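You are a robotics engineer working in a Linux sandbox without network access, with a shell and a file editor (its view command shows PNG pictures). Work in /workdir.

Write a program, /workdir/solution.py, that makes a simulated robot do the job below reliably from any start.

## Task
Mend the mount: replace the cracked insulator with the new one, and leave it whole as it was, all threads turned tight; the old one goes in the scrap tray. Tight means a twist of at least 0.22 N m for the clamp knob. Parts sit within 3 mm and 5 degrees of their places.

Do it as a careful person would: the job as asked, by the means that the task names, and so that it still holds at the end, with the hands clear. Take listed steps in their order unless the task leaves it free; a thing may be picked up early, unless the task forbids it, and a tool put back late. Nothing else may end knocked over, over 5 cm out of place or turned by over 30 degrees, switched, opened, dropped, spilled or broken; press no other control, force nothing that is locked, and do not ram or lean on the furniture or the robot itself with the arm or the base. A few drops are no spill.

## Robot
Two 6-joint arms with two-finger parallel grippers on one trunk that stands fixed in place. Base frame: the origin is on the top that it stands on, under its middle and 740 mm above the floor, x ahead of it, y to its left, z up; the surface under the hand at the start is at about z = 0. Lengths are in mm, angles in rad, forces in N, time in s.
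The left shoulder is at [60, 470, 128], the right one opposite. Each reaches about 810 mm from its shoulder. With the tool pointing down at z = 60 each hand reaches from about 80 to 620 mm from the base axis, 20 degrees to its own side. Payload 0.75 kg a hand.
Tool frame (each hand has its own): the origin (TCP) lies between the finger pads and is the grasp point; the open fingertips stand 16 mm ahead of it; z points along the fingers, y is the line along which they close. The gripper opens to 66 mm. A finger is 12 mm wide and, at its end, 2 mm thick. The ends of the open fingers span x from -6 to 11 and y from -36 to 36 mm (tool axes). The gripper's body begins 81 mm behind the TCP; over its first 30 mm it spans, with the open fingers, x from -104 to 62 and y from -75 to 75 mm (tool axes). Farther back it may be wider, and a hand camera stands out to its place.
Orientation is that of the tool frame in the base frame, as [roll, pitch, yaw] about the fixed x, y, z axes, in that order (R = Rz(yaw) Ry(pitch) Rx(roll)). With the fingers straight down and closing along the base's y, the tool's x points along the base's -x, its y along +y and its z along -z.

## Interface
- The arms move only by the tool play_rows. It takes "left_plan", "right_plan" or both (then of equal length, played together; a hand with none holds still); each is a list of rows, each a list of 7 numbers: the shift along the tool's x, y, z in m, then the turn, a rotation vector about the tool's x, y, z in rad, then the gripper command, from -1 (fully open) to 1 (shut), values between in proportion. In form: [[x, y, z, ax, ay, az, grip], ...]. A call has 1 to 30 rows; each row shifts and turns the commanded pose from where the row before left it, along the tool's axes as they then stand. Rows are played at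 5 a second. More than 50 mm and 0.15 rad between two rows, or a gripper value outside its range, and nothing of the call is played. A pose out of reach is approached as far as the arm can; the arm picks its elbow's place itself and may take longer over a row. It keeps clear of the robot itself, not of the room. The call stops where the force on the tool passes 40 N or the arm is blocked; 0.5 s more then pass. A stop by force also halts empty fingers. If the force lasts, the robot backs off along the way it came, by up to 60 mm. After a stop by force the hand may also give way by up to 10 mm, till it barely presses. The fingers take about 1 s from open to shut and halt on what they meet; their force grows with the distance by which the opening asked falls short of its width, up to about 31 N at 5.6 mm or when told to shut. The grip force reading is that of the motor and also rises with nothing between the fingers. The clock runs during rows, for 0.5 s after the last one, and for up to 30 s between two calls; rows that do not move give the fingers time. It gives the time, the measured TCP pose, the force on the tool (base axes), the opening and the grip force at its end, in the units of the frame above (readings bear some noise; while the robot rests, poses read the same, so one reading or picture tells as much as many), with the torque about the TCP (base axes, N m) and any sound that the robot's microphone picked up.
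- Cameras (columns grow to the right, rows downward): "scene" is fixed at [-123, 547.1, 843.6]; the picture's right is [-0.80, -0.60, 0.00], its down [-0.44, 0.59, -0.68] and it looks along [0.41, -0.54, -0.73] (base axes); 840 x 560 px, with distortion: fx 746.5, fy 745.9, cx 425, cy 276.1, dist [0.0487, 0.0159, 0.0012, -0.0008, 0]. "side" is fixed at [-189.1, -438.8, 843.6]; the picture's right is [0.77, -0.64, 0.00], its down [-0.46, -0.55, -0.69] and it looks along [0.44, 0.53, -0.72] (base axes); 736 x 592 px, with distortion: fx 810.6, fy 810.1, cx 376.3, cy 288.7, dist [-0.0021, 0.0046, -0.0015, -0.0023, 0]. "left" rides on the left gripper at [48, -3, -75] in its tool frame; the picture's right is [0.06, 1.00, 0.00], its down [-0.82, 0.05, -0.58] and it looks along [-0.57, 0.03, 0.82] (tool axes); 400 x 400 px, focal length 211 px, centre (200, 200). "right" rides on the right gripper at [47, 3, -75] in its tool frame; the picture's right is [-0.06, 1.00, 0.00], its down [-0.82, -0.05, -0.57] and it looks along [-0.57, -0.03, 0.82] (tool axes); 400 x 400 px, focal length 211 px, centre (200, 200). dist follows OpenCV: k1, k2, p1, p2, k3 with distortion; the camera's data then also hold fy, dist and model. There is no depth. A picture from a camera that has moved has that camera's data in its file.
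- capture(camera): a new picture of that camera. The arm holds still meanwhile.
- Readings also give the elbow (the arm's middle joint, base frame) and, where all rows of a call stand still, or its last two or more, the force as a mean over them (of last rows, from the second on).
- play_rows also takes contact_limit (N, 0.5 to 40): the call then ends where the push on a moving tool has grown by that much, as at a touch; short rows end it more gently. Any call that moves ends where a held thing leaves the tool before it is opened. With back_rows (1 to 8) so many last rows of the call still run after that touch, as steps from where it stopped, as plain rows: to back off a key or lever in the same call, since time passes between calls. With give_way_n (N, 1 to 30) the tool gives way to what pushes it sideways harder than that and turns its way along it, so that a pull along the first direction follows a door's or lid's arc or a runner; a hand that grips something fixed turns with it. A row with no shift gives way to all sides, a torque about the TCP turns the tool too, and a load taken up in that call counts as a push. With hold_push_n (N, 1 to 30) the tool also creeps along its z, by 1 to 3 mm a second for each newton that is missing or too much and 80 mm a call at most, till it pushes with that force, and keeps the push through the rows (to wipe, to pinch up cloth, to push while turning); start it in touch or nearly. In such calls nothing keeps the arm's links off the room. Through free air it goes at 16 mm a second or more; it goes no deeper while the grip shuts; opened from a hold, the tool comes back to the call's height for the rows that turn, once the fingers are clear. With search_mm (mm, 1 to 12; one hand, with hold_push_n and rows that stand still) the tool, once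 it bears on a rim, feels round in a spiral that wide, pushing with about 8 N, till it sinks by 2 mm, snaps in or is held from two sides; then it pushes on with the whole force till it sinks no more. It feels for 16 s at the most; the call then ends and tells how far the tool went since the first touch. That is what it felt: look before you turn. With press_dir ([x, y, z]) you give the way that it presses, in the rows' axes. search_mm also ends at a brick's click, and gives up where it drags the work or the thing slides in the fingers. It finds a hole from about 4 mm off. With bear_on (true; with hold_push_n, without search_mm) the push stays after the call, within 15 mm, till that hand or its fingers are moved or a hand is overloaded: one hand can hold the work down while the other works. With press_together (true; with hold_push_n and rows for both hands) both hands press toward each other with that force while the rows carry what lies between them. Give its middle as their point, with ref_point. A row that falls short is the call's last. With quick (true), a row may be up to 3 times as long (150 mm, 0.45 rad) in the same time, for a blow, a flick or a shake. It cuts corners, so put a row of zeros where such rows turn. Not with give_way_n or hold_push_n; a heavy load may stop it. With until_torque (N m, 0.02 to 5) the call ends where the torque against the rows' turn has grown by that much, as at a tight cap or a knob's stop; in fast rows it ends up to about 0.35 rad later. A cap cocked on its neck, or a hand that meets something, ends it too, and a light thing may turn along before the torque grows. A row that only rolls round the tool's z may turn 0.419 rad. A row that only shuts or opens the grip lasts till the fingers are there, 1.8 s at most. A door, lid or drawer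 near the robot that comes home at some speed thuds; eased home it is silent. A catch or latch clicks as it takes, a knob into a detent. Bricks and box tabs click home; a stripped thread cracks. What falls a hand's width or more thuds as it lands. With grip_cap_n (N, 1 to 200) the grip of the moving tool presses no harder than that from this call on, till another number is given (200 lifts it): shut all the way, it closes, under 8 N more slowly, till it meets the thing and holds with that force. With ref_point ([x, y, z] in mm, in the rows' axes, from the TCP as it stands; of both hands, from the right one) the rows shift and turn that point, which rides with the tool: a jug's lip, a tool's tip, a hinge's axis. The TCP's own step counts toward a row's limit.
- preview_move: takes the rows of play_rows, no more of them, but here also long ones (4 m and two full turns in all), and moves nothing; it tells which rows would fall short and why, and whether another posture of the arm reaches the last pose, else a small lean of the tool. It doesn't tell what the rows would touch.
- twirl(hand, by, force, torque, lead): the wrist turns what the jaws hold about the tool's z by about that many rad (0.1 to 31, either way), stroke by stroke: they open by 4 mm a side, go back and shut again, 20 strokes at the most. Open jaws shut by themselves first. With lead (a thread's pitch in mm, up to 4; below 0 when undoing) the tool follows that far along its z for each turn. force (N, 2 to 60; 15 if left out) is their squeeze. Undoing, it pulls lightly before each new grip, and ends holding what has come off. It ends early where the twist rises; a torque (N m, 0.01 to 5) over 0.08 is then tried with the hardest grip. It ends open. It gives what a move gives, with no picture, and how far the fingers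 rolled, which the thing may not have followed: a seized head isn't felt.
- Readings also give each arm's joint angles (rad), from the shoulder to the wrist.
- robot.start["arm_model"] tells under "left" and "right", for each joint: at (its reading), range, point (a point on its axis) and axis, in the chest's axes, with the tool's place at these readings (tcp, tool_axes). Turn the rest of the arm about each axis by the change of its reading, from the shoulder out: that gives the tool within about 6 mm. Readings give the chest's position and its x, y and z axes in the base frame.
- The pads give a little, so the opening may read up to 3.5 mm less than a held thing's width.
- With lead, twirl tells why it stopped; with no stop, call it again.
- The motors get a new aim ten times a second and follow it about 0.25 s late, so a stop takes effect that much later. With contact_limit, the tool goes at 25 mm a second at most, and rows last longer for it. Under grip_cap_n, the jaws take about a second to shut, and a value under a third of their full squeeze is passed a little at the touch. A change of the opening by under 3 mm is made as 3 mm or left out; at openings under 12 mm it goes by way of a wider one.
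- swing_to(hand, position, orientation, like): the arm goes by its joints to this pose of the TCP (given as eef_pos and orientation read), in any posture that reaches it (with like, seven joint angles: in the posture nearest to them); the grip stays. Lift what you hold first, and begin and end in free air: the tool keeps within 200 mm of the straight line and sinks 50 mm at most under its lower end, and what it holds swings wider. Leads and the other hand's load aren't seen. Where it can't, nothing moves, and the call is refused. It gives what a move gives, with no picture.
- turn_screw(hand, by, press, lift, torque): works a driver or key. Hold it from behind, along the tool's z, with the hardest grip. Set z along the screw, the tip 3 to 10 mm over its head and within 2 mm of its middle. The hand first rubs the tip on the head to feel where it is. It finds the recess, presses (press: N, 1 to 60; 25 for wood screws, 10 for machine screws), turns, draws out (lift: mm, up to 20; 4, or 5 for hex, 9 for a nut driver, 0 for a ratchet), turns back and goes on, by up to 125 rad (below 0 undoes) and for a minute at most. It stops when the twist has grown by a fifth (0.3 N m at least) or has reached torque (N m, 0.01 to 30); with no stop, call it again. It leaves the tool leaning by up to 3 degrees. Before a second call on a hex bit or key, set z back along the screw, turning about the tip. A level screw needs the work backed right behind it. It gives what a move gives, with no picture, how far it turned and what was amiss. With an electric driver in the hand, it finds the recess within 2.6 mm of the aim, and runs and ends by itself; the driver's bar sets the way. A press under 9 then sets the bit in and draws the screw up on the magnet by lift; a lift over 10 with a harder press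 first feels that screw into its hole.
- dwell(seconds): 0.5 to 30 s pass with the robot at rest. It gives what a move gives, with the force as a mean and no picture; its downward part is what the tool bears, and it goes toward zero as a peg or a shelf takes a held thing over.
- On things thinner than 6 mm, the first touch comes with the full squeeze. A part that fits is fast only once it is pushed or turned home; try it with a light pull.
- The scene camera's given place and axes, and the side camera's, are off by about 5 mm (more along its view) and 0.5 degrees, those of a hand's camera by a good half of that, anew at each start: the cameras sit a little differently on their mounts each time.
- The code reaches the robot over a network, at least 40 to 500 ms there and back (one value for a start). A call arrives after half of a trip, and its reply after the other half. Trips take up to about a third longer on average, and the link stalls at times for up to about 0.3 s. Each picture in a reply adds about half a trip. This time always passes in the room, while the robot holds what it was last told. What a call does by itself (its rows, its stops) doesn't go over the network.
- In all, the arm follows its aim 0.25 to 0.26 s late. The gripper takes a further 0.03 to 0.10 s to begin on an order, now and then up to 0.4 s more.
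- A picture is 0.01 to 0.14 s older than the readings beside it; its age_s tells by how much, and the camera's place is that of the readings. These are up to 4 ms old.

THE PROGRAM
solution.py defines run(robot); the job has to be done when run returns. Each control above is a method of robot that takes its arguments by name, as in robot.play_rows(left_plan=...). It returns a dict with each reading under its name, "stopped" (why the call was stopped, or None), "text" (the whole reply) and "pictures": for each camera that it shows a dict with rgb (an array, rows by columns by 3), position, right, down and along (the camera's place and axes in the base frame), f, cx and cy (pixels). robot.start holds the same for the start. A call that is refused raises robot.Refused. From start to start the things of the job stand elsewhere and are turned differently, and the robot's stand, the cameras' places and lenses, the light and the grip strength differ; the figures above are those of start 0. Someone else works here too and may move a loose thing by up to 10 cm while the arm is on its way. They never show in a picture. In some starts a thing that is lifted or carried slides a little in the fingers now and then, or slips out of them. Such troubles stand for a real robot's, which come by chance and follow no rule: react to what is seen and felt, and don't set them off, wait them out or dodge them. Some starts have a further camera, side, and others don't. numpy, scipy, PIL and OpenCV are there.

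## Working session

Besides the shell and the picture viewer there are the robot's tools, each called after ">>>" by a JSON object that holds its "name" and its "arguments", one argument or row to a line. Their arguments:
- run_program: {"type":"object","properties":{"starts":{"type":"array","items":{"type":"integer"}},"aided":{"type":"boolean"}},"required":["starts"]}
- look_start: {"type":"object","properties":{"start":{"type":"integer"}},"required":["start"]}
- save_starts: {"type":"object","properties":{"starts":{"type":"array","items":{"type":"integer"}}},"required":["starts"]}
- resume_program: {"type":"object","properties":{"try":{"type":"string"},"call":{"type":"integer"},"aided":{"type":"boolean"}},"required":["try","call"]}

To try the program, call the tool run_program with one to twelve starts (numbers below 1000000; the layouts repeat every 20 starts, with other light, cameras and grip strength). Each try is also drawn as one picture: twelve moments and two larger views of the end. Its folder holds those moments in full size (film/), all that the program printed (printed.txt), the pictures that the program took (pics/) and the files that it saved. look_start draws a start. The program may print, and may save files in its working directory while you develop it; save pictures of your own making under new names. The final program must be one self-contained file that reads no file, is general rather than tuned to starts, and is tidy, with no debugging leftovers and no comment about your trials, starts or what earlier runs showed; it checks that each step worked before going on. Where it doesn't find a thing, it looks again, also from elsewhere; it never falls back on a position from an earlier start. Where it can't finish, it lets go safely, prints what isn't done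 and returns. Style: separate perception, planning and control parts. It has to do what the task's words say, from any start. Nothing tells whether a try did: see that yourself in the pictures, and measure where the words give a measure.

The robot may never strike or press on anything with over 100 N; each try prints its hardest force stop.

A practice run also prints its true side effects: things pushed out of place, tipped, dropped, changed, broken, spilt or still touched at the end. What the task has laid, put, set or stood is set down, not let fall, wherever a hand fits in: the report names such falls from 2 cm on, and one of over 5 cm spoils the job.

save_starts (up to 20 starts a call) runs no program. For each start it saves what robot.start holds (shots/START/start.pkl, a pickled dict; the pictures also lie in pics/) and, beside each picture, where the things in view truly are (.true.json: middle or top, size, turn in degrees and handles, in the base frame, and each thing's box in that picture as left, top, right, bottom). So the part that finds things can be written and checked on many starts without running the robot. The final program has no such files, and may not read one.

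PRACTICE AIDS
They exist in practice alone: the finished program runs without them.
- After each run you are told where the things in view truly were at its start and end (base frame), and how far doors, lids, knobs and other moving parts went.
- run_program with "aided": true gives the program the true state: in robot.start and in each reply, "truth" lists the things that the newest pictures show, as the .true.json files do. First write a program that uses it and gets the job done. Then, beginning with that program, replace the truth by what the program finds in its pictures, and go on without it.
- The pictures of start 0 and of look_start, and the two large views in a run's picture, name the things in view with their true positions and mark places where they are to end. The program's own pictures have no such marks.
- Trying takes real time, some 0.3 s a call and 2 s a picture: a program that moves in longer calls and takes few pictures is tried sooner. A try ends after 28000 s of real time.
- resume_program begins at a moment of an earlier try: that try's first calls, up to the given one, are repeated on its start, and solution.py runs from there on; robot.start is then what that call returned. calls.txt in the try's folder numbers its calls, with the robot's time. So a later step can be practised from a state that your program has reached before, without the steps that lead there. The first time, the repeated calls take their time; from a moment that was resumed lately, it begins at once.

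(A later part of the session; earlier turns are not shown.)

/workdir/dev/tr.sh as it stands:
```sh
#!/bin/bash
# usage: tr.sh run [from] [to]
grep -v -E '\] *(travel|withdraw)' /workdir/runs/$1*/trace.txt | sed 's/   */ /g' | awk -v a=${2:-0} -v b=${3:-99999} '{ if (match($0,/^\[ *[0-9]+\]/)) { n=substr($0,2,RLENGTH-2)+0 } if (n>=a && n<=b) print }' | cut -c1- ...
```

>>> {"name": "run_program", "arguments": {
  "starts": [8,9,10,11,12,13,14,15,16,17,18,19],
  "aided": true
}}

```text
start 8: the program ran to its end; ended at 434 s after 215 calls; force stops 0; side effects: mount cracked is still touched; picture: runs/018_start8/film.png
truly, at the start (base frame, mm): insulator middle [119.0, 227.0, 23.0], turned 108.0 degrees; insulator middle [230.0, -5.0, 38.0], turned -90.0 degrees; copper feed bar middle [230.0, 50.0, 64.0], turned -90.0 degrees; electrode holder middle [230.0, 50.0, 79.0], turned -90.0 degrees; clamp knob middle [230.0, 105.0, 94.0], turned -90.0 degrees; clamp knob middle [230.0, -5.0, 94.0], turned -90.0 degrees; cracked insulator middle [230.0, 105.0, 38.0], turned -90.0 degrees; scrap tray top [98.0, -186.0, 4.0], turned -111.0 degrees; leaflet middle [503.0, 126.0, 133.0], turned -91.0 degrees; scrap tray middle [98.0, -186.0, 18.0], turned -111.0 degrees
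truly, at the end (base frame, mm): 
[19] [0.76 0.03]
[142] Setback: the left hand was stopped: stopped in row 6 (left hand): the held thing left the tool; the 
[207] Setback: the right hand has no free way.
[209] Setback: the right hand has no free way.
[210] Setback: the right hand has no free way.
[211] Setback: the right hand has no free way.
[212] Setback: the right hand has no free way.
[212] <run_path>.Failure: the right hand has no free way
[212] calls 212 cpu 41

start 9: the program ran to its end; ended at 1233 s after 610 calls; force stops 0; side effects: none; picture: runs/018_start9/film.png
truly, at the start (base frame, mm): insulator middle [313.0, 165.0, 23.0], turned 49.0 degrees; insulator middle [280.0, -55.0, 38.0], turned -90.0 degrees; copper feed bar middle [280.0, 0.0, 64.0], turned -90.0 degrees; electrode holder middle [280.0, 0.0, 79.0], turned -90.0 degrees; clamp knob middle [280.0, 55.0, 94.0], turned -90.0 degrees; clamp knob middle [280.0, -55.0, 94.0], turned -90.0 degrees; cracked insulator middle [280.0, 55.0, 38.0], turned -90.0 degrees; scrap tray top [215.0, -196.0, 4.0], turned -105.0 degrees; leaflet middle [481.0, 77.0, 133.0], turned -87.0 degrees; scrap tray middle [215.0, -196.0, 18.0], turned -105.0 degrees
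truly, at the end (base frame, mm): insulator middle [281.0, 55.0, 38.0], turned 63.0 degrees; insulator middle [280.0, -55.0, 38.0], turned -90.0 degrees; copper feed bar middle [281.0, -1.0, 64.0], turned -90.0 degrees; electrode holder middle [279.0, -1.0, 79.0], turned -90.0 degrees; clamp knob middle [280.0, 55.0, 94.0], turned 0.0 degrees; clamp knob middle [280.0, -55.0, 94.0], turned 62.0 degrees; cracked insulator middle [215.0, -195.0, 27.0], turned 73.0 degrees; scrap tray top [215.0, -196.0, 4.0], turned -105.0 degrees; scrap tray middle [215.0, -196.0, 18.0], turned -105.0 degrees
[19] [0.78 0.18]
[249] Setback: the feed bar is not where it was.
[447] Setback: the clamp knob does not take its thread.
[528] The clamp knob is tight: the wrist reads 0.43 N m.
[607] The clamp knob is tight: the wrist reads 0.47 N m.
[610] calls 610 cpu 66

start 10: the program ran to its end; ended at 506 s after 259 calls; force stops 0; side effects: none; picture: runs/018_start10/film.png
truly, at the start (base frame, mm): insulator middle [161.0, 177.0, 23.0], turned 114.0 degrees; insulator middle [280.0, 45.0, 38.0], turned -90.0 degrees; copper feed bar middle [280.0, 100.0, 64.0], turned -90.0 degrees; electrode holder middle [280.0, 100.0, 79.0], turned -90.0 degrees; clamp knob middle [280.0, 155.0, 94.0], turned -90.0 degrees; clamp knob middle [280.0, 45.0, 94.0], turned -90.0 degrees; cracked insulator middle [280.0, 155.0, 38.0], turned -90.0 degrees; scrap tray top [137.0, -99.0, 4.0], turned -79.0 degrees; leaflet middle [591.0, 156.0, 133.0], turned -101.0 degrees
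truly, at the end (base frame, mm): insulator middle [281.0, 155.0, 38.0], turned 53.0 degrees; insulator middle [280.0, 45.0, 38.0], turned -90.0 degrees; copper feed bar middle [69.0, 143.0, 4.0], turned -30.0 degrees; electrode holder middle [402.0, 188.0, 11.0], turned -91.0 degrees; clamp knob middle [281.0, 265.0, 12.0], turned 159.0 degrees; clamp knob middle [388.0, 61.0, 12.0], turned 77.0 degrees; cracked insulator middle [136.0, -99.0, 27.0], turned 45.0 degrees; scrap tray top [137.0, -98.0, 4.0], turned -79.0 degrees; scrap tray middle [137.0, -98.0, 18.0], turned -79.0 degrees
[19] [0.84 0.19]
[158] Setback: the feed bar does not stand where it was put.
[229] Setback: the feed bar is not where it was.
[237] Setback: the feed bar is not where it was.
[244] Setback: the feed bar is not where it was.
[251] Setback: the feed bar is not where it was.
[259] Setback: the feed bar is not where it was.
[259] <run_path>.Failure: the feed bar is not where it was
[259] calls 259 cpu 52

start 11: the program ran to its end; ended at 981 s after 433 calls; force stops 0; side effects: none; picture: runs/018_start11/film.png
truly, at the start (base frame, mm): insulator middle [209.0, 40.0, 23.0], turned -113.0 degrees; insulator middle [280.0, 45.0, 38.0], turned -90.0 degrees; copper feed bar middle [280.0, 100.0, 64.0], turned -90.0 degrees; electrode holder middle [280.0, 100.0, 79.0], turned -90.0 degrees; clamp knob middle [280.0, 155.0, 94.0], turned -90.0 degrees; clamp knob middle [280.0, 45.0, 94.0], turned -90.0 degrees; cracked insulator middle [280.0, 155.0, 38.0], turned -90.0 degrees; scrap tray top [260.0, -155.0, 4.0], turned -93.0 degrees; leaflet middle [504.0, 199.0, 133.0], turned -105.0 degrees; scrap tray middle [260.0, -155.0, 18.0], turned -93.0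 degrees
truly, at the end (base frame, mm): insulator middle [280.0, 154.0, 38.0], turned 110.0 degrees; insulator middle [280.0, 45.0, 38.0], turned -90.0 degrees; copper feed bar middle [280.0, 99.0, 64.0], turned -90.0 degrees; electrode holder middle [281.0, 100.0, 79.0], turned 90.0 degrees; clamp knob middle [280.0, 155.0, 94.0], turned 15.0 degrees; clamp knob middle [280.0, 45.0, 94.0], turned -78.0 degrees; cracked insulator middle [262.0, -155.0, 27.0], turned -1.0 degrees; scrap tray top [260.0, -155.0, 4.0], turned -93.0 degrees; leaflet middle [504.0, 199.0, 133.0], turned -105.0 degrees; scrap tray middle [260.0, -155.0, 18.0], turned -93.0 degrees
[19] [0.87 0.06]
[361] The clamp knob is tight: the wrist reads 0.45 N m.
[430] The clamp knob is tight: the wrist reads 0.47 N m.
[433] calls 433 cpu 55

start 12: the program ran to its end; ended at 819 s after 410 calls; force stops 0; side effects: none; picture: runs/018_start12/film.png
truly, at the start (base frame, mm): insulator middle [230.0, 204.0, 23.0], turned 124.0 degrees; insulator middle [230.0, -5.0, 38.0], turned -90.0 degrees; copper feed bar middle [230.0, 50.0, 64.0], turned -90.0 degrees; electrode holder middle [230.0, 50.0, 79.0], turned -90.0 degrees; clamp knob middle [230.0, 105.0, 94.0], turned -90.0 degrees; clamp knob middle [230.0, -5.0, 94.0], turned -90.0 degrees; cracked insulator middle [230.0, 105.0, 38.0], turned -90.0 degrees; scrap tray top [85.0, -188.0, 4.0], turned -80.0 degrees; leaflet middle [542.0, 33.0, 133.0], turned -89.0 degrees; scrap tray middle [85.0, -188.0, 18.0], turned -80.0 degrees
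truly, at the end (base frame, mm): insulator middle [229.0, 105.0, 38.0], turned 125.0 degrees; insulator middle [230.0, -5.0, 38.0], turned -90.0 degrees; copper feed bar middle [230.0, 50.0, 64.0], turned 90.0 degrees; electrode holder middle [230.0, 49.0, 79.0], turned -90.0 degrees; clamp knob middle [230.0, 105.0, 94.0], turned -61.0 degrees; clamp knob middle [230.0, -5.0, 94.0], turned 71.0 degrees; cracked insulator middle [84.0, -187.0, 27.0], turned -65.0 degrees; scrap tray top [85.0, -187.0, 4.0], turned -80.0 degrees
[19] [0.82 0.03]
[147] Setback: the left hand was stopped: stopped in row 8 (left hand): the held thing left the tool; the 
[222] Setback: the left hand was stopped: stopped in row 5 (left hand): the held thing left the tool; the 
[332] The clamp knob is tight: the wrist reads 0.48 N m.
[337] Setback: the clamp knob is not where it was.
[401] The clamp knob is tight: the wrist reads 0.44 N m.
[404] calls 404 cpu 47

start 13: the program ran to its end; ended at 1032 s after 421 calls; force stops 0; side effects: none; picture: runs/018_start13/film.png
truly, at the start (base frame, mm): insulator middle [150.0, 115.0, 23.0], turned -133.0 degrees; insulator middle [230.0, -5.0, 38.0], turned -90.0 degrees; copper feed bar middle [230.0, 50.0, 64.0], turned -90.0 degrees; electrode holder middle [230.0, 50.0, 79.0], turned -90.0 degrees; clamp knob middle [230.0, 105.0, 94.0], turned -90.0 degrees; clamp knob middle [230.0, -5.0, 94.0], turned -90.0 degrees; cracked insulator middle [230.0, 105.0, 38.0], turned -90.0 degrees; scrap tray top [162.0, -154.0, 4.0], turned -116.0 degrees; leaflet middle [481.0, -45.0, 133.0], turned -85.0 degrees; scrap tray middle [162.0, -154.0, 18.0], turned -116.0 degrees
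truly, at the end (base frame, mm): insulator middle [230.0, 105.0, 38.0], turned -179.0 degrees; insulator middle [230.0, -5.0, 38.0], turned -90.0 degrees; copper feed bar middle [229.0, 50.0, 64.0], turned -90.0 degrees; electrode holder middle [230.0, 49.0, 79.0], turned 90.0 degrees; clamp knob middle [230.0, 105.0, 94.0], turned 5.0 degrees; clamp knob middle [230.0, -5.0, 94.0], turned -9.0 degrees; cracked insulator middle [164.0, -155.0, 27.0], turned 91.0 degrees; scrap tray top [162.0, -154.0, 4.0], turned -116.0 degrees
[19] [0.82 0.03]
[348] The clamp knob is tight: the wrist reads 0.44 N m.
[418] The clamp knob is tight: the wrist reads 0.48 N m.
[421] calls 421 cpu 62

start 14: the program ran to its end; ended at 1044 s after 460 calls; force stops 0; side effects: none; picture: runs/018_start14/film.png
truly, at the start (base frame, mm): insulator middle [54.0, 194.0, 23.0], turned -74.0 degrees; insulator middle [230.0, -5.0, 38.0], turned -90.0 degrees; copper feed bar middle [230.0, 50.0, 64.0], turned -90.0 degrees; electrode holder middle [230.0, 50.0, 79.0], turned -90.0 degrees; clamp knob middle [230.0, 105.0, 94.0], turned -90.0 degrees; clamp knob middle [230.0, -5.0, 94.0], turned -90.0 degrees; cracked insulator middle [230.0, 105.0, 38.0], turned -90.0 degrees; scrap tray top [189.0, -200.0, 4.0], turned -101.0 degrees; leaflet middle [440.0, -52.0, 133.0], turned -84.0 degrees; scrap tray middle [189.0, -200.0, 18.0], turned -101.0 degrees
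truly, at the end (base frame, mm): insulator middle [230.0, 106.0, 38.0], turned -118.0 degrees; insulator middle [230.0, -5.0, 38.0], turned -90.0 degrees; copper feed bar middle [231.0, 51.0, 64.0], turned -90.0 degrees; electrode holder middle [230.0, 50.0, 79.0], turned -90.0 degrees; clamp knob middle [230.0, 105.0, 94.0], turned -3.0 degrees; clamp knob middle [230.0, -5.0, 94.0], turned -137.0 degrees; cracked insulator middle [189.0, -200.0, 27.0], turned 16.0 degrees; scrap tray top [189.0, -199.0, 4.0], turned -101.0 degrees; scrap tray middle [189.0, -199.0, 18.0], turned -101.0 degrees
[19] [0.79 0.03]
[391] The clamp knob is tight: the wrist reads 0.40 N m.
[457] The clamp knob is tight: the wrist reads 0.40 N m.
[460] calls 460 cpu 57

start 15: the program ran to its end; ended at 846 s after 416 calls; force stops 0; side effects: none; picture: runs/018_start15/film.png
truly, at the start (base frame, mm): insulator middle [259.0, 218.0, 23.0], turned -23.0 degrees; insulator middle [280.0, -55.0, 38.0], turned -90.0 degrees; copper feed bar middle [280.0, 0.0, 64.0], turned -90.0 degrees; electrode holder middle [280.0, 0.0, 79.0], turned -90.0 degrees; clamp knob middle [280.0, 55.0, 94.0], turned -90.0 degrees; clamp knob middle [280.0, -55.0, 94.0], turned -90.0 degrees; cracked insulator middle [280.0, 55.0, 38.0], turned -90.0 degrees; scrap tray top [299.0, -201.0, 4.0], turned -94.0 degrees; leaflet middle [514.0, -103.0, 133.0], turned -90.0 degrees; scrap tray middle [299.0, -201.0, 18.0], turned -94.0 degrees
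truly, at the end (base frame, mm): insulator middle [280.0, 55.0, 38.0], turned -21.0 degrees; insulator middle [280.0, -55.0, 38.0], turned -90.0 degrees; copper feed bar middle [279.0, -1.0, 64.0], turned 90.0 degrees; electrode holder middle [279.0, -1.0, 79.0], turned -90.0 degrees; clamp knob middle [280.0, 55.0, 94.0], turned 32.0 degrees; clamp knob middle [280.0, -55.0, 94.0], turned -38.0 degrees; cracked insulator middle [301.0, -202.0, 27.0], turned 45.0 degrees; scrap tray top [299.0, -200.0, 4.0], turned -94.0 degrees; scrap tray middle [299.0, -200.0, 18.0], turned -94.0 degrees
[19] [0.75 0.03]
[355] The clamp knob is tight: the wrist reads 0.43 N m.
[413] The clamp knob is tight: the wrist reads 0.43 N m.
[416] calls 416 cpu 60

start 16: the program ran to its end; ended at 191 s after 73 calls; force stops 0; side effects: mount knob is still touched; picture: runs/018_start16/film.png
truly, at the start (base frame, mm): insulator middle [17.0, 242.0, 23.0], turned -141.0 degrees; insulator middle [180.0, 45.0, 38.0], turned -90.0 degrees; copper feed bar middle [180.0, 100.0, 64.0], turned -90.0 degrees; electrode holder middle [180.0, 100.0, 79.0], turned -90.0 degrees; clamp knob middle [180.0, 155.0, 94.0], turned -90.0 degrees; clamp knob middle [180.0, 45.0, 94.0], turned -90.0 degrees; cracked insulator middle [180.0, 155.0, 38.0], turned -90.0 degrees; scrap tray top [121.0, -241.0, 4.0], turned -63.0 degrees; scrap tray middle [121.0, -241.0, 18.0], turned -63.0 degrees
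truly, at the end (base frame, mm): insulator middle [17.0, 242.0, 23.0], turned -141.0 degrees; insulator middle [180.0, 45.0, 38.0], turned -90.0 degrees; copper feed bar middle [180.0, 100.0, 64.0], turned -90.0 degrees; electrode holder middle [180.0, 100.0, 79.0], turned -90.0 degrees; clamp knob middle [180.0, 155.0, 94.0], turned -90.0 degrees; clamp knob middle [178.0, 45.0, 143.0], turned -44.0 degrees; cracked insulator middle [180.0, 155.0, 38.0], turned -90.0 degrees; scrap tray top [121.0, -241.0, 4.0], turned -63.0 degrees; leaflet middle [462.0, 69.0, 133.0], turned -74.0 degrees; scrap tray middle [121.0, -241.0, 18.0], turned -63.0 degrees
[19] [0.64 0.24]
[68] Setback: the left hand has no free way.
[70] Setback: the left hand has no free way.
[71] Setback: the left hand has no free way.
[72] Setback: the left hand has no free way.
[73] Setback: the left hand has no free way.
[73] <run_path>.Failure: the left hand has no free way
[73] calls 73 cpu 38

start 17: the program ran to its end; ended at 885 s after 408 calls; force stops 0; side effects: none; picture: runs/018_start17/film.png
truly, at the start (base frame, mm): insulator middle [212.0, 207.0, 23.0], turned -90.0 degrees; insulator middle [230.0, -5.0, 38.0], turned -90.0 degrees; copper feed bar middle [230.0, 50.0, 64.0], turned -90.0 degrees; electrode holder middle [230.0, 50.0, 79.0], turned -90.0 degrees; clamp knob middle [230.0, 105.0, 94.0], turned -90.0 degrees; clamp knob middle [230.0, -5.0, 94.0], turned -90.0 degrees; cracked insulator middle [230.0, 105.0, 38.0], turned -90.0 degrees; scrap tray top [112.0, -220.0, 4.0], turned -78.0 degrees; leaflet middle [434.0, 178.0, 133.0], turned -104.0 degrees; scrap tray middle [112.0, -220.0, 18.0], turned -78.0 degrees
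truly, at the end (base frame, mm): insulator middle [230.0, 104.0, 38.0], turned -90.0 degrees; insulator middle [230.0, -5.0, 38.0], turned -90.0 degrees; copper feed bar middle [230.0, 49.0, 64.0], turned -90.0 degrees; electrode holder middle [230.0, 50.0, 79.0], turned -90.0 degrees; clamp knob middle [230.0, 105.0, 94.0], turned -13.0 degrees; clamp knob middle [230.0, -5.0, 94.0], turned -95.0 degrees; cracked insulator middle [114.0, -220.0, 27.0], turned 60.0 degrees; scrap tray top [112.0, -219.0, 4.0], turned -78.0 degrees; leaflet middle [434.0, 178.0, 133.0], turned -104.0 degrees; scrap tray middle [112.0, -219.0, 18.0], turned -78.0 degrees
[19] [0.74 0.03]
[347] The clamp knob is tight: the wrist reads 0.43 N m.
[405] The clamp knob is tight: the wrist reads 0.46 N m.
[408] calls 408 cpu 45

start 18: the program ran to its end; ended at 436 s after 209 calls; force stops 1, the hardest at 48 N; side effects: mount cracked is still touched; picture: runs/018_start18/film.png
truly, at the start (base frame, mm): insulator middle [240.0, 213.0, 23.0], turned 118.0 degrees; insulator middle [230.0, -5.0, 38.0], turned -90.0 degrees; copper feed bar middle [230.0, 50.0, 64.0], turned -90.0 degrees; electrode holder middle [230.0, 50.0, 79.0], turned -90.0 degrees; clamp knob middle [230.0, 105.0, 94.0], turned -90.0 degrees; clamp knob middle [230.0, -5.0, 94.0], turned -90.0 degrees; cracked insulator middle [230.0, 105.0, 38.0], turned -90.0 degrees; scrap tray top [87.0, -187.0, 4.0], turned -91.0 degrees; leaflet middle [454.0, 107.0, 133.0], turned -90.0 degrees; scrap tray middle [87.0, -187.0, 18.0], turned -91.0 degrees
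truly, at the end (base frame, mm): insulator middle [240.0, 213.0, 23.0], turned 118.0 degrees; insulator middle [230.0, -5.0, 38.0], turned -90.0 degrees; copper feed bar middle [223.0, 310.0, 4.0], turned -30.0 degrees; electrode holder middle [45.0, 227.0, 11.0], turned -120.0 degrees; clamp knob middle [140.0, 216.0, 12.0], turned 137.0 degrees; clamp knob middle [105.0, 155.0, 12.0], turned 107.0 degrees; cracked insulator middle [129.0, 88.0, 156.0], turned -30.0 degrees; scrap tray top [87.0, -187.0, 4.0], turned -91.0 degrees; scrap tray middle [87.0, -187.0, 18.0], turned -91.0 degrees; leaflet middle [454.0, 107.0, 133.0], turned -90.0 degrees
[19] [0.68 0.03]
[204] Setback: the right hand has no free way.
[206] Setback: the right hand has no free way.
[207] Setback: the right hand has no free way.
[208] Setback: the right hand has no free way.
[209] Setback: the right hand has no free way.
[209] <run_path>.Failure: the right hand has no free way
[209] calls 209 cpu 37

start 19: the program ran to its end; ended at 365 s after 192 calls; force stops 0; side effects: mount knob is still touched; picture: runs/018_start19/film.png
truly, at the start (base frame, mm): insulator middle [181.0, 272.0, 23.0], turned -6.0 degrees; insulator middle [130.0, -5.0, 38.0], turned -90.0 degrees; copper feed bar middle [130.0, 50.0, 64.0], turned -90.0 degrees; electrode holder middle [130.0, 50.0, 79.0], turned -90.0 degrees; clamp knob middle [130.0, 105.0, 94.0], turned -90.0 degrees; clamp knob middle [130.0, -5.0, 94.0], turned -90.0 degrees; cracked insulator middle [130.0, 105.0, 38.0], turned -90.0 degrees; scrap tray top [36.0, -259.0, 4.0], turned -72.0 degrees
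truly, at the end (base frame, mm): insulator middle [181.0, 272.0, 23.0], turned -6.0 degrees; insulator middle [130.0, -5.0, 38.0], turned -90.0 degrees; copper feed bar middle [130.0, 50.0, 64.0], turned -90.0 degrees; electrode holder middle [130.0, 50.0, 79.0], turned -90.0 degrees; clamp knob middle [130.0, 105.0, 94.0], turned -90.0 degrees; clamp knob middle [132.0, -6.0, 141.0], turned -130.0 degrees; cracked insulator middle [130.0, 105.0, 38.0], turned -90.0 degrees; scrap tray top [36.0, -259.0, 4.0], turned -72.0 degrees; leaflet middle [375.0, -63.0, 133.0], turned -73.0 degrees; scrap tray middle [36.0, -259.0, 18.0], turned -72.0 degrees
[19] [0.97 0.86]
[187] Setback: the left hand has no free way.
[189] Setback: the left hand has no free way.
[190] Setback: the left hand has no free way.
[191] Setback: the left hand has no free way.
[192] Setback: the left hand has no free way.
[192] <run_path>.Failure: the left hand has no free way
[192] calls 192 cpu 30
```

```bash
cd /workdir; grep -h -B3 'SLIP' runs/018_start{8,12}/trace.txt | sed 's/   */ /g' | cut -c1-190; echo; grep -v -E 'roll|press|reach' runs/018_start19/trace.txt | sed 's/   */ /g' | cut -c1-170 | head -48; dev/tr.sh 018_start10 150 166 | cut -c1-170; dev/tr.sh 018_start18 0 300 | grep -B3 -A3 'passed its' | cut -c1-170
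```

```text
[ 0] survey <6>
[ 1] fingers True 0.9 1.9 2.7 -0.05 0.14 -0.23
[ 1] look left (346.6 366.8 257.3 yaw -0 lean 0.5) NO 
[ 3] fingers True 1.6 -2.3 -2.8 0.12 -0.02 0.04
[ 3] look right (300.3 -470.6 326.2 yaw -0 lean 0.5) NO 
[ 6] mount (129.6 47.0 0.0 yaw -0 lean 0.0)
[ 6] travel right (106.2 -126.5 250.0 yaw 82 lean 0.0) 10 10
[ 8] look right (98.9 -130.7 248.0 yaw 86 lean 0.5) mount 1.00/125 d 19.5 2.5 -0.5 | -0.1 -0.7 -3.2
[ 8] travel right (170.0 -90.0 250.0 yaw -0 lean 0.0) 10 10
[ 10] look right (172.3 -91.0 250.8 yaw -0 lean 0.3) mount 1.00/117 d 1.2 -0.4 -2.0 | -0.3 -0.5 -0.1
[ 10] travel right (170.0 -160.0 250.0 yaw -0 lean 0.0) 10 10
[ 12] look right (170.5 -160.7 252.2 yaw -0 lean 0.4) mount 1.00/75 d 1.2 -0.1 -0.3 | 0.0 -0.2 0.0
[ 12] relief 99
[ 12] travel left (101.2 219.7 250.0 yaw -81 lean 0.0) 10 10
[ 12] withdraw
[ 12] travel right (275.0 -470.1 305.0 yaw -0 lean 0.0) 15 15
[ 15] look left (100.8 227.9 247.6 yaw -79 lean 0.6) mount 0.92/117 d -3.4 -4.4 0.9 | -0.3 -0.3 -1.2
[ 15] travel left (170.0 90.0 250.0 yaw -0 lean 0.0) 10 10
[ 17] look left (168.5 81.9 247.6 yaw -0 lean 1.0) mount 1.00/139 d 3.4 1.3 -1.8 | -0.2 -0.4 0.0
[ 17] travel left (170.0 160.0 250.0 yaw -0 lean 0.0) 10 10
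[ 19] look left (167.9 162.1 253.2 yaw 0 lean 0.4) mount 1.00/114 d 0.5 0.2 0.3 | -0.0 -0.1 -0.0
[ 19] relief 152
[ 19] spot new insulator True (182.0 268.7 -0.3 yaw -0 lean 0.2) TRUE 182.2 268.6 foot 0.0 tilt 0
[ 19] spot scrap tray True (32.5 -270.1 -0.2 yaw 17 lean 0.7) TRUE 33.3 -261.3 foot 0.0 tilt 0
[ 19] PRINT [0.97 0.86]
[ 19] take_off clamp knob
[ 19] unscrew left clamp knob
[ 19] travel left (129.2 -8.0 142.0 yaw -39 lean 0.0)
[ 22] look left (129.6 -8.2 142.2 yaw -39 lean 0.3) mount 1.00/92 d -1.8 -0.7 -0.2 | -0.1 -0.1 -0.0
[187] look left (129.0 -9.3 131.9 yaw 29 lean 0.2) mount 1.00/157 d 0.6 0.8 0.9 | 0.1 -0.1 -0.0
 clamp knob 0.80/41 d 0.6 0.6 -0.2 | 0.4 -0.9 0.0 grasp -0.8 0.2 22.7 at (129.6 -8.7 109.1 yaw -0 lean 1.1) TRUE 130.2 -9.0 foot 110.0 tilt 0
[187] park left
[187] travel left (50.0 220.5 92.8 yaw -120 lean 1.0)
[187] RAISED Setback the left hand has no free way
[187] PRINT Setback: the left hand has no free way.
[187] get_clear
[189] take_off clamp knob
[189] park left
[189] travel left (50.0 220.5 92.8 yaw -120 lean 1.0)
[189] RAISED Setback the left hand has no free way
[189] PRINT Setback: the left hand has no free way.
[189] get_clear
[190] take_off clamp knob
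[190] park left
[190] travel left (50.0 220.5 92.8 yaw -120 lean 1.0)
[190] RAISED Setback the left hand has no free way
[190] PRINT Setback: the left hand has no free way.
[190] get_clear
[152] look left (59.3 149.2 86.2 yaw -29 lean 0.1) mount 0.90/70 d 2.4 -1.3 -0.2 | 0.3 0.2 -0.1
 feed bar 0.67/147 d 0.0 -0.2 0.3 | -0.3 -0.2 0.0 grasp -0.3 0.2 15.5 at (59.7 149.2 70.7 yaw 60 lean 0.6) TRUE 62.0 149.7 foot 70.0 tilt 0
[152] set_down left (62.0 148.0 0.0 yaw 60 lean 0.0)
[154] press (61.8 148.0 13.0 yaw -30 lean 0.5) e 0.8 -0.3 4.1 | -0.2 -0.1 0.1 F 2 2 20 w 29.4
[158] look left (62.5 146.2 56.1 yaw -29 lean 0.5) mount 0.97/96 d 1.2 0.2 -0.1 | -0.2 0.4 0.2
[158] confirm False feed bar 0.53/99 d -0.4 1.3 -0.5 | -0.2 0.1 0.1 (62.8 147.6 1.8 yaw 60 lean 0.3) TRUE 64.0 147.7 foot 0.0 tilt 0
[158] RAISED Setback the feed bar does not stand where it was put
[158] PRINT Setback: the feed bar does not stand where it was put.
[158] get_clear
[161] take_off feed bar
[161] find feed bar
[163] look left (60.1 238.7 201.9 yaw -90 lean 0.4) mount 0.92/45 d -1.2 -1.7 -0.8 | -0.1 0.1 -0.1
[163] spot feed bar True (61.1 146.6 -0.3 yaw 60 lean 0.2) TRUE 64.0 147.7 foot 0.0 tilt 0
[163] scrap cracked insulator scrap tray
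[163] pick left cracked insulator
[166] look left (275.6 159.9 136.3 yaw -90 lean 0.1) mount 0.99/259 d -0.2 0.3 0.1 | -0.1 0.0 0.1
[162] look left (228.0 305.7 82.7 yaw -30 lean 0.8) NO mount 0.00/0 d 0.0 0.0 0.0 | 0.0 0.0 0.0
 feed bar 0.86/194 d -0.1 -0.2 0.2 | -0.3 -0.2 0.0 grasp -1.6 -0.0 13.2 at (229.2 305.0 69.5 yaw 60 lean 0.4) TRUE 229.6 304.1 foot 70.0 tilt 0
[162] set_down left (230.0 304.0 0.0 yaw 60 lean 0.0)
[164] !! stopped in row 6 (left hand): the force on the tool passed its limit at 48 N (the readings are from after the stop); the commanded pose is now the measured one |
[164] press (228.9 304.6 10.8 yaw -30 lean 1.2) e -0.3 -0.8 6.4 | -0.2 -0.3 -0.2 F -2 1 4 w 29.6
[168] look left (230.3 302.6 59.1 yaw -30 lean 0.3) NO mount 0.00/0 d 0.0 0.0 0.0 | 0.0 0.0 0.0
[168] confirm True feed bar 0.84/152 d -0.2 0.0 0.0 | -0.2 0.0 -0.2 (229.7 303.0 0.0 yaw 60 lean 0.2) TRUE 229.6 303.1 foot 0.0 tilt 0
```

```bash
cd /workdir/dev && python pv.py z=1.05 018_start19 8 10 15 018_start10 158 229 237
```

```text
(no output)
```

View /workdir/runs/018_start19/film.png

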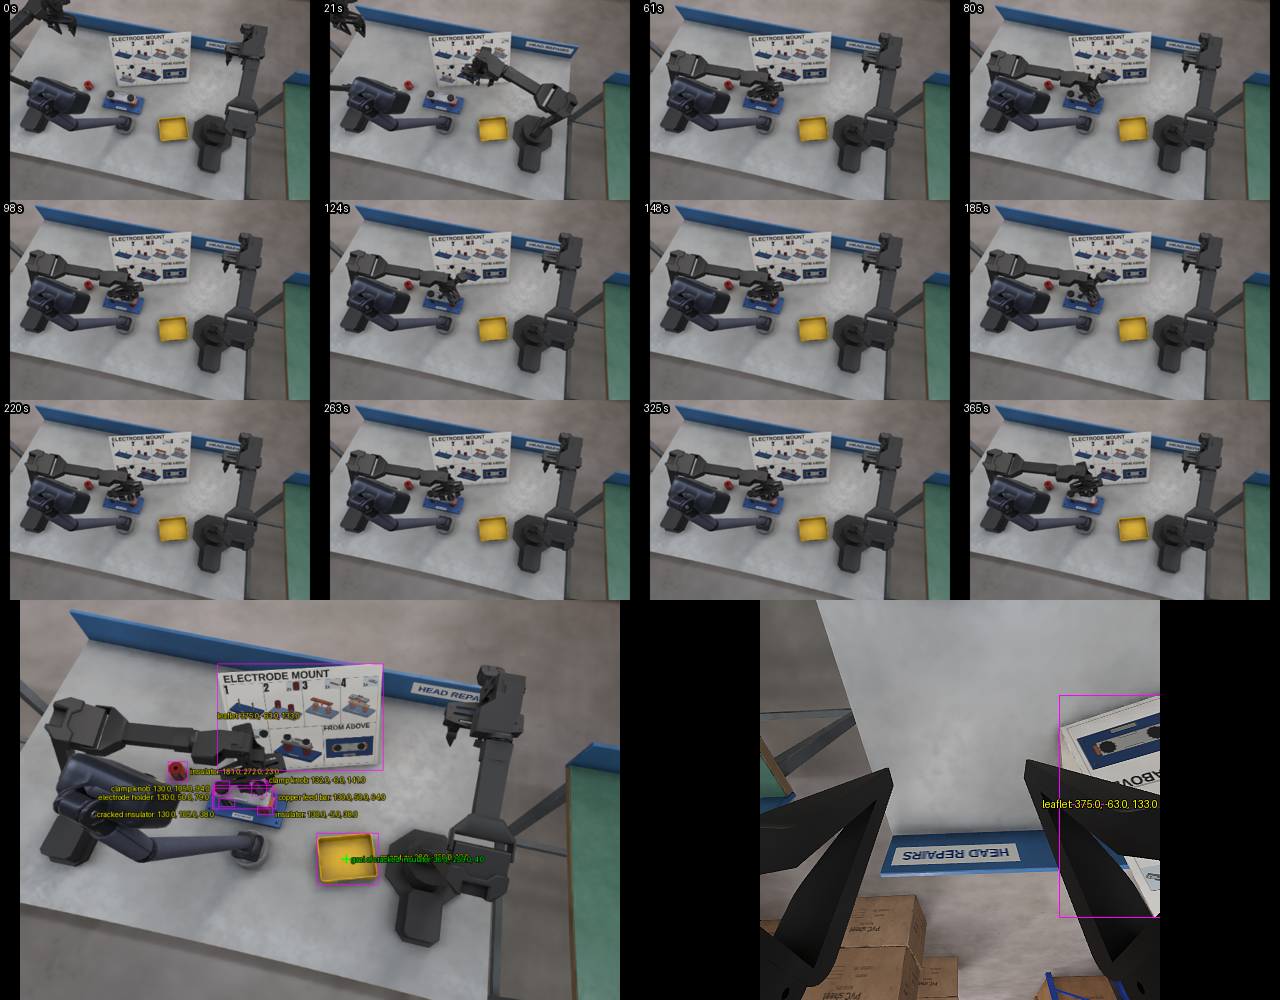

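View /workdir/v/m.png

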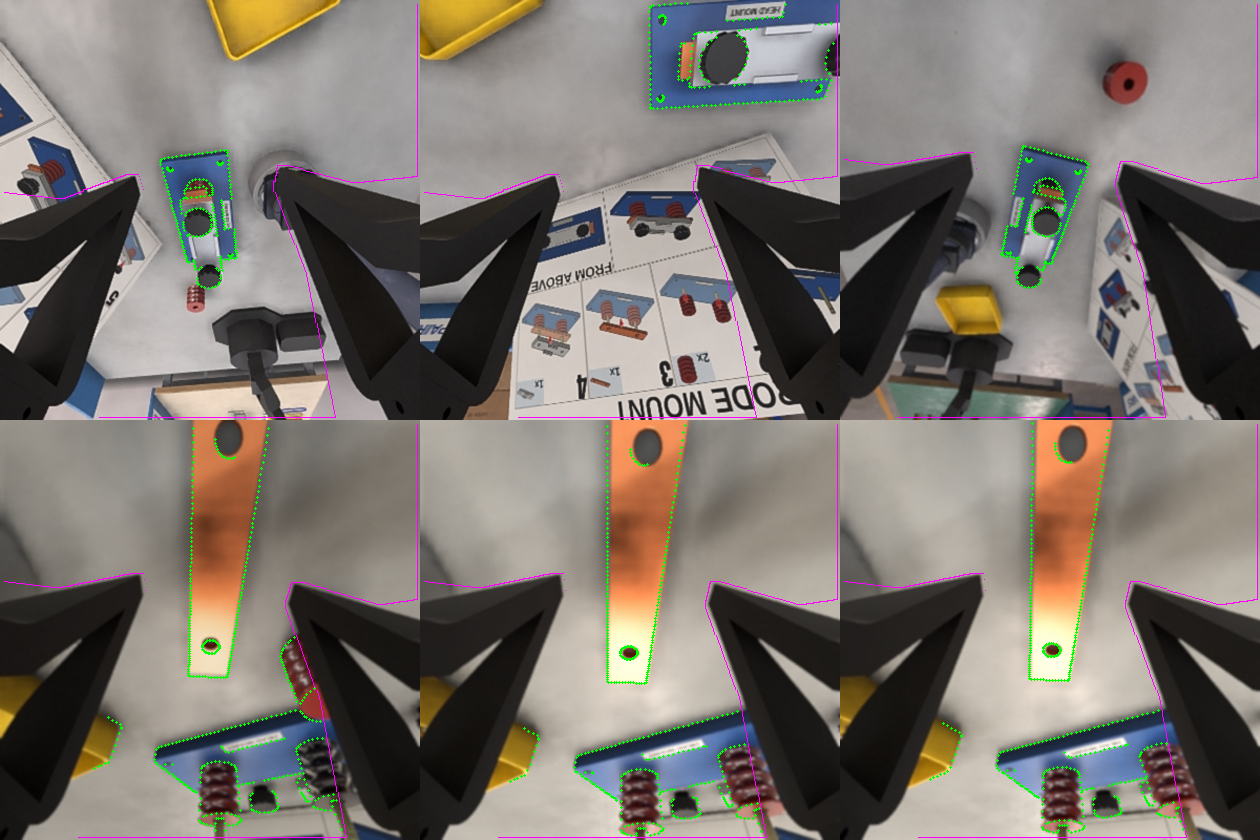

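```bash
cd /workdir && grep -A8 'left the tool;' runs/018_start8/trace.txt | grep -v RAISED| sed 's/   */ /g' | cut -c1-190 | head -12;  grep -B4 -A8 '!! .*left the tool;' runs/018_start12/trace.txt | grep -v -E 'RAISED|PRINT'| sed 's/   */ /g' | cut -c1-170 | head -40; dev/tr.sh 018_start18 150 163 | cut -c1-170
```

```text
[142] !! stopped in row 6 (left hand): the held thing left the tool; the commanded pose is now the measured one | None | []
[142] PRINT Setback: the left hand was stopped: stopped in row 6 (left hand): the held thing left the tool; the commanded pose is now the measured one.
[142] get_clear
[146] take_off holder
[146] find holder
[146] travel left (213.7 242.7 200.0 yaw -56 lean 0.0) 10 10
[148] look left (213.2 242.9 203.3 yaw -56 lean 0.4) mount 0.99/88 d 0.8 -1.3 -0.3 | -0.1 -0.0 -0.1
[148] spot holder True (359.9 90.5 0.2 yaw -9 lean 0.2) TRUE 219.7 31.5 foot 110.0 tilt 0
[148] take_off feed bar
[148] pick left feed bar
[145] look left (229.5 55.0 117.7 yaw -90 lean 0.8) mount 0.99/108 d 0.3 -0.4 0.7 | -0.1 -0.0 0.0
 feed bar 1.00/179 d 0.0 -1.0 1.3 | -0.4 0.0 0.0 grasp -1.5 0.0 15.8 at (229.5 53.7 101.9 yaw -0 lean 0.6) TRUE 229.2 53.8 foot 101.0 tilt 1
[145] park left
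[145] travel left (61.9 197.3 85.8 yaw -90 lean 0.5)
[147] !! stopped in row 8 (left hand): the held thing left the tool; the commanded pose is now the measured one | None | ['heard: thud']
[147] get_clear
[149] take_off feed bar
[149] find feed bar
[149] travel left (83.6 279.9 200.0 yaw -83 lean 0.0) 10 10
[151] look left (82.8 282.3 204.8 yaw -83 lean 2.5) mount 0.95/94 d 1.3 -0.6 -1.0 | 0.2 -0.0 -0.1
[151] spot feed bar True (111.5 113.2 -0.5 yaw -13 lean 0.2) TRUE 229.2 53.8 foot 108.0 tilt 1
--
[216] look left (110.4 112.9 53.2 yaw 78 lean 0.2) mount 1.00/47 d 1.2 0.7 -0.0 | 0.0 -0.1 0.2
[216] confirm True feed bar 1.00/130 d -2.8 2.3 0.4 | -0.2 0.0 0.1 (109.2 116.0 0.4 yaw -12 lean 0.2) TRUE 229.2 53.8 foot 108.0 tilt 1
[219] look left (109.2 116.1 21.5 yaw 77 lean 0.3) NO mount 1.00/16 d 0.2 0.0 0.2 | -0.0 0.0 -0.0
[219] confirm True feed bar 1.00/157 d 0.0 0.3 0.4 | -0.3 0.0 -0.0 (109.3 116.3 0.4 yaw -12 lean 0.3) TRUE 229.2 53.8 foot 108.0 tilt 1
[222] !! stopped in row 5 (left hand): the held thing left the tool; the commanded pose is now the measured one | None | []
[222] get_clear
[225] put_on feed bar
[225] find feed bar
[225] travel left (90.6 254.6 200.0 yaw -82 lean 0.0) 10 10
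[227] look left (93.0 255.9 201.1 yaw -82 lean 0.4) mount 0.91/98 d -0.3 -1.5 -0.3 | 0.0 0.0 -0.1
[227] spot feed bar True (111.9 114.7 -0.7 yaw -12 lean 0.3) TRUE 111.4 115.2 foot 0.0 tilt 180
[152] look left (237.8 43.1 78.5 yaw -90 lean 0.3) mount 1.00/205 d -0.2 -0.5 0.2 | -0.0 -0.1 -0.0
[158] look left (236.0 44.7 114.8 yaw -90 lean 1.4) mount 1.00/106 d -0.1 0.3 0.1 | -0.1 0.0 -0.1
 feed bar 0.99/219 d 0.1 -0.4 0.3 | -0.3 0.2 -0.2 grasp -1.4 0.1 13.5 at (236.0 43.6 101.2 yaw 0 lean 0.7) TRUE 235.7 43.1 foot 100.0 tilt 1
[158] park left
[162] look left (228.0 305.7 82.7 yaw -30 lean 0.8) NO mount 0.00/0 d 0.0 0.0 0.0 | 0.0 0.0 0.0
 feed bar 0.86/194 d -0.1 -0.2 0.2 | -0.3 -0.2 0.0 grasp -1.6 -0.0 13.2 at (229.2 305.0 69.5 yaw 60 lean 0.4) TRUE 229.6 304.1 foot 70.0 tilt 0
[162] set_down left (230.0 304.0 0.0 yaw 60 lean 0.0)
```

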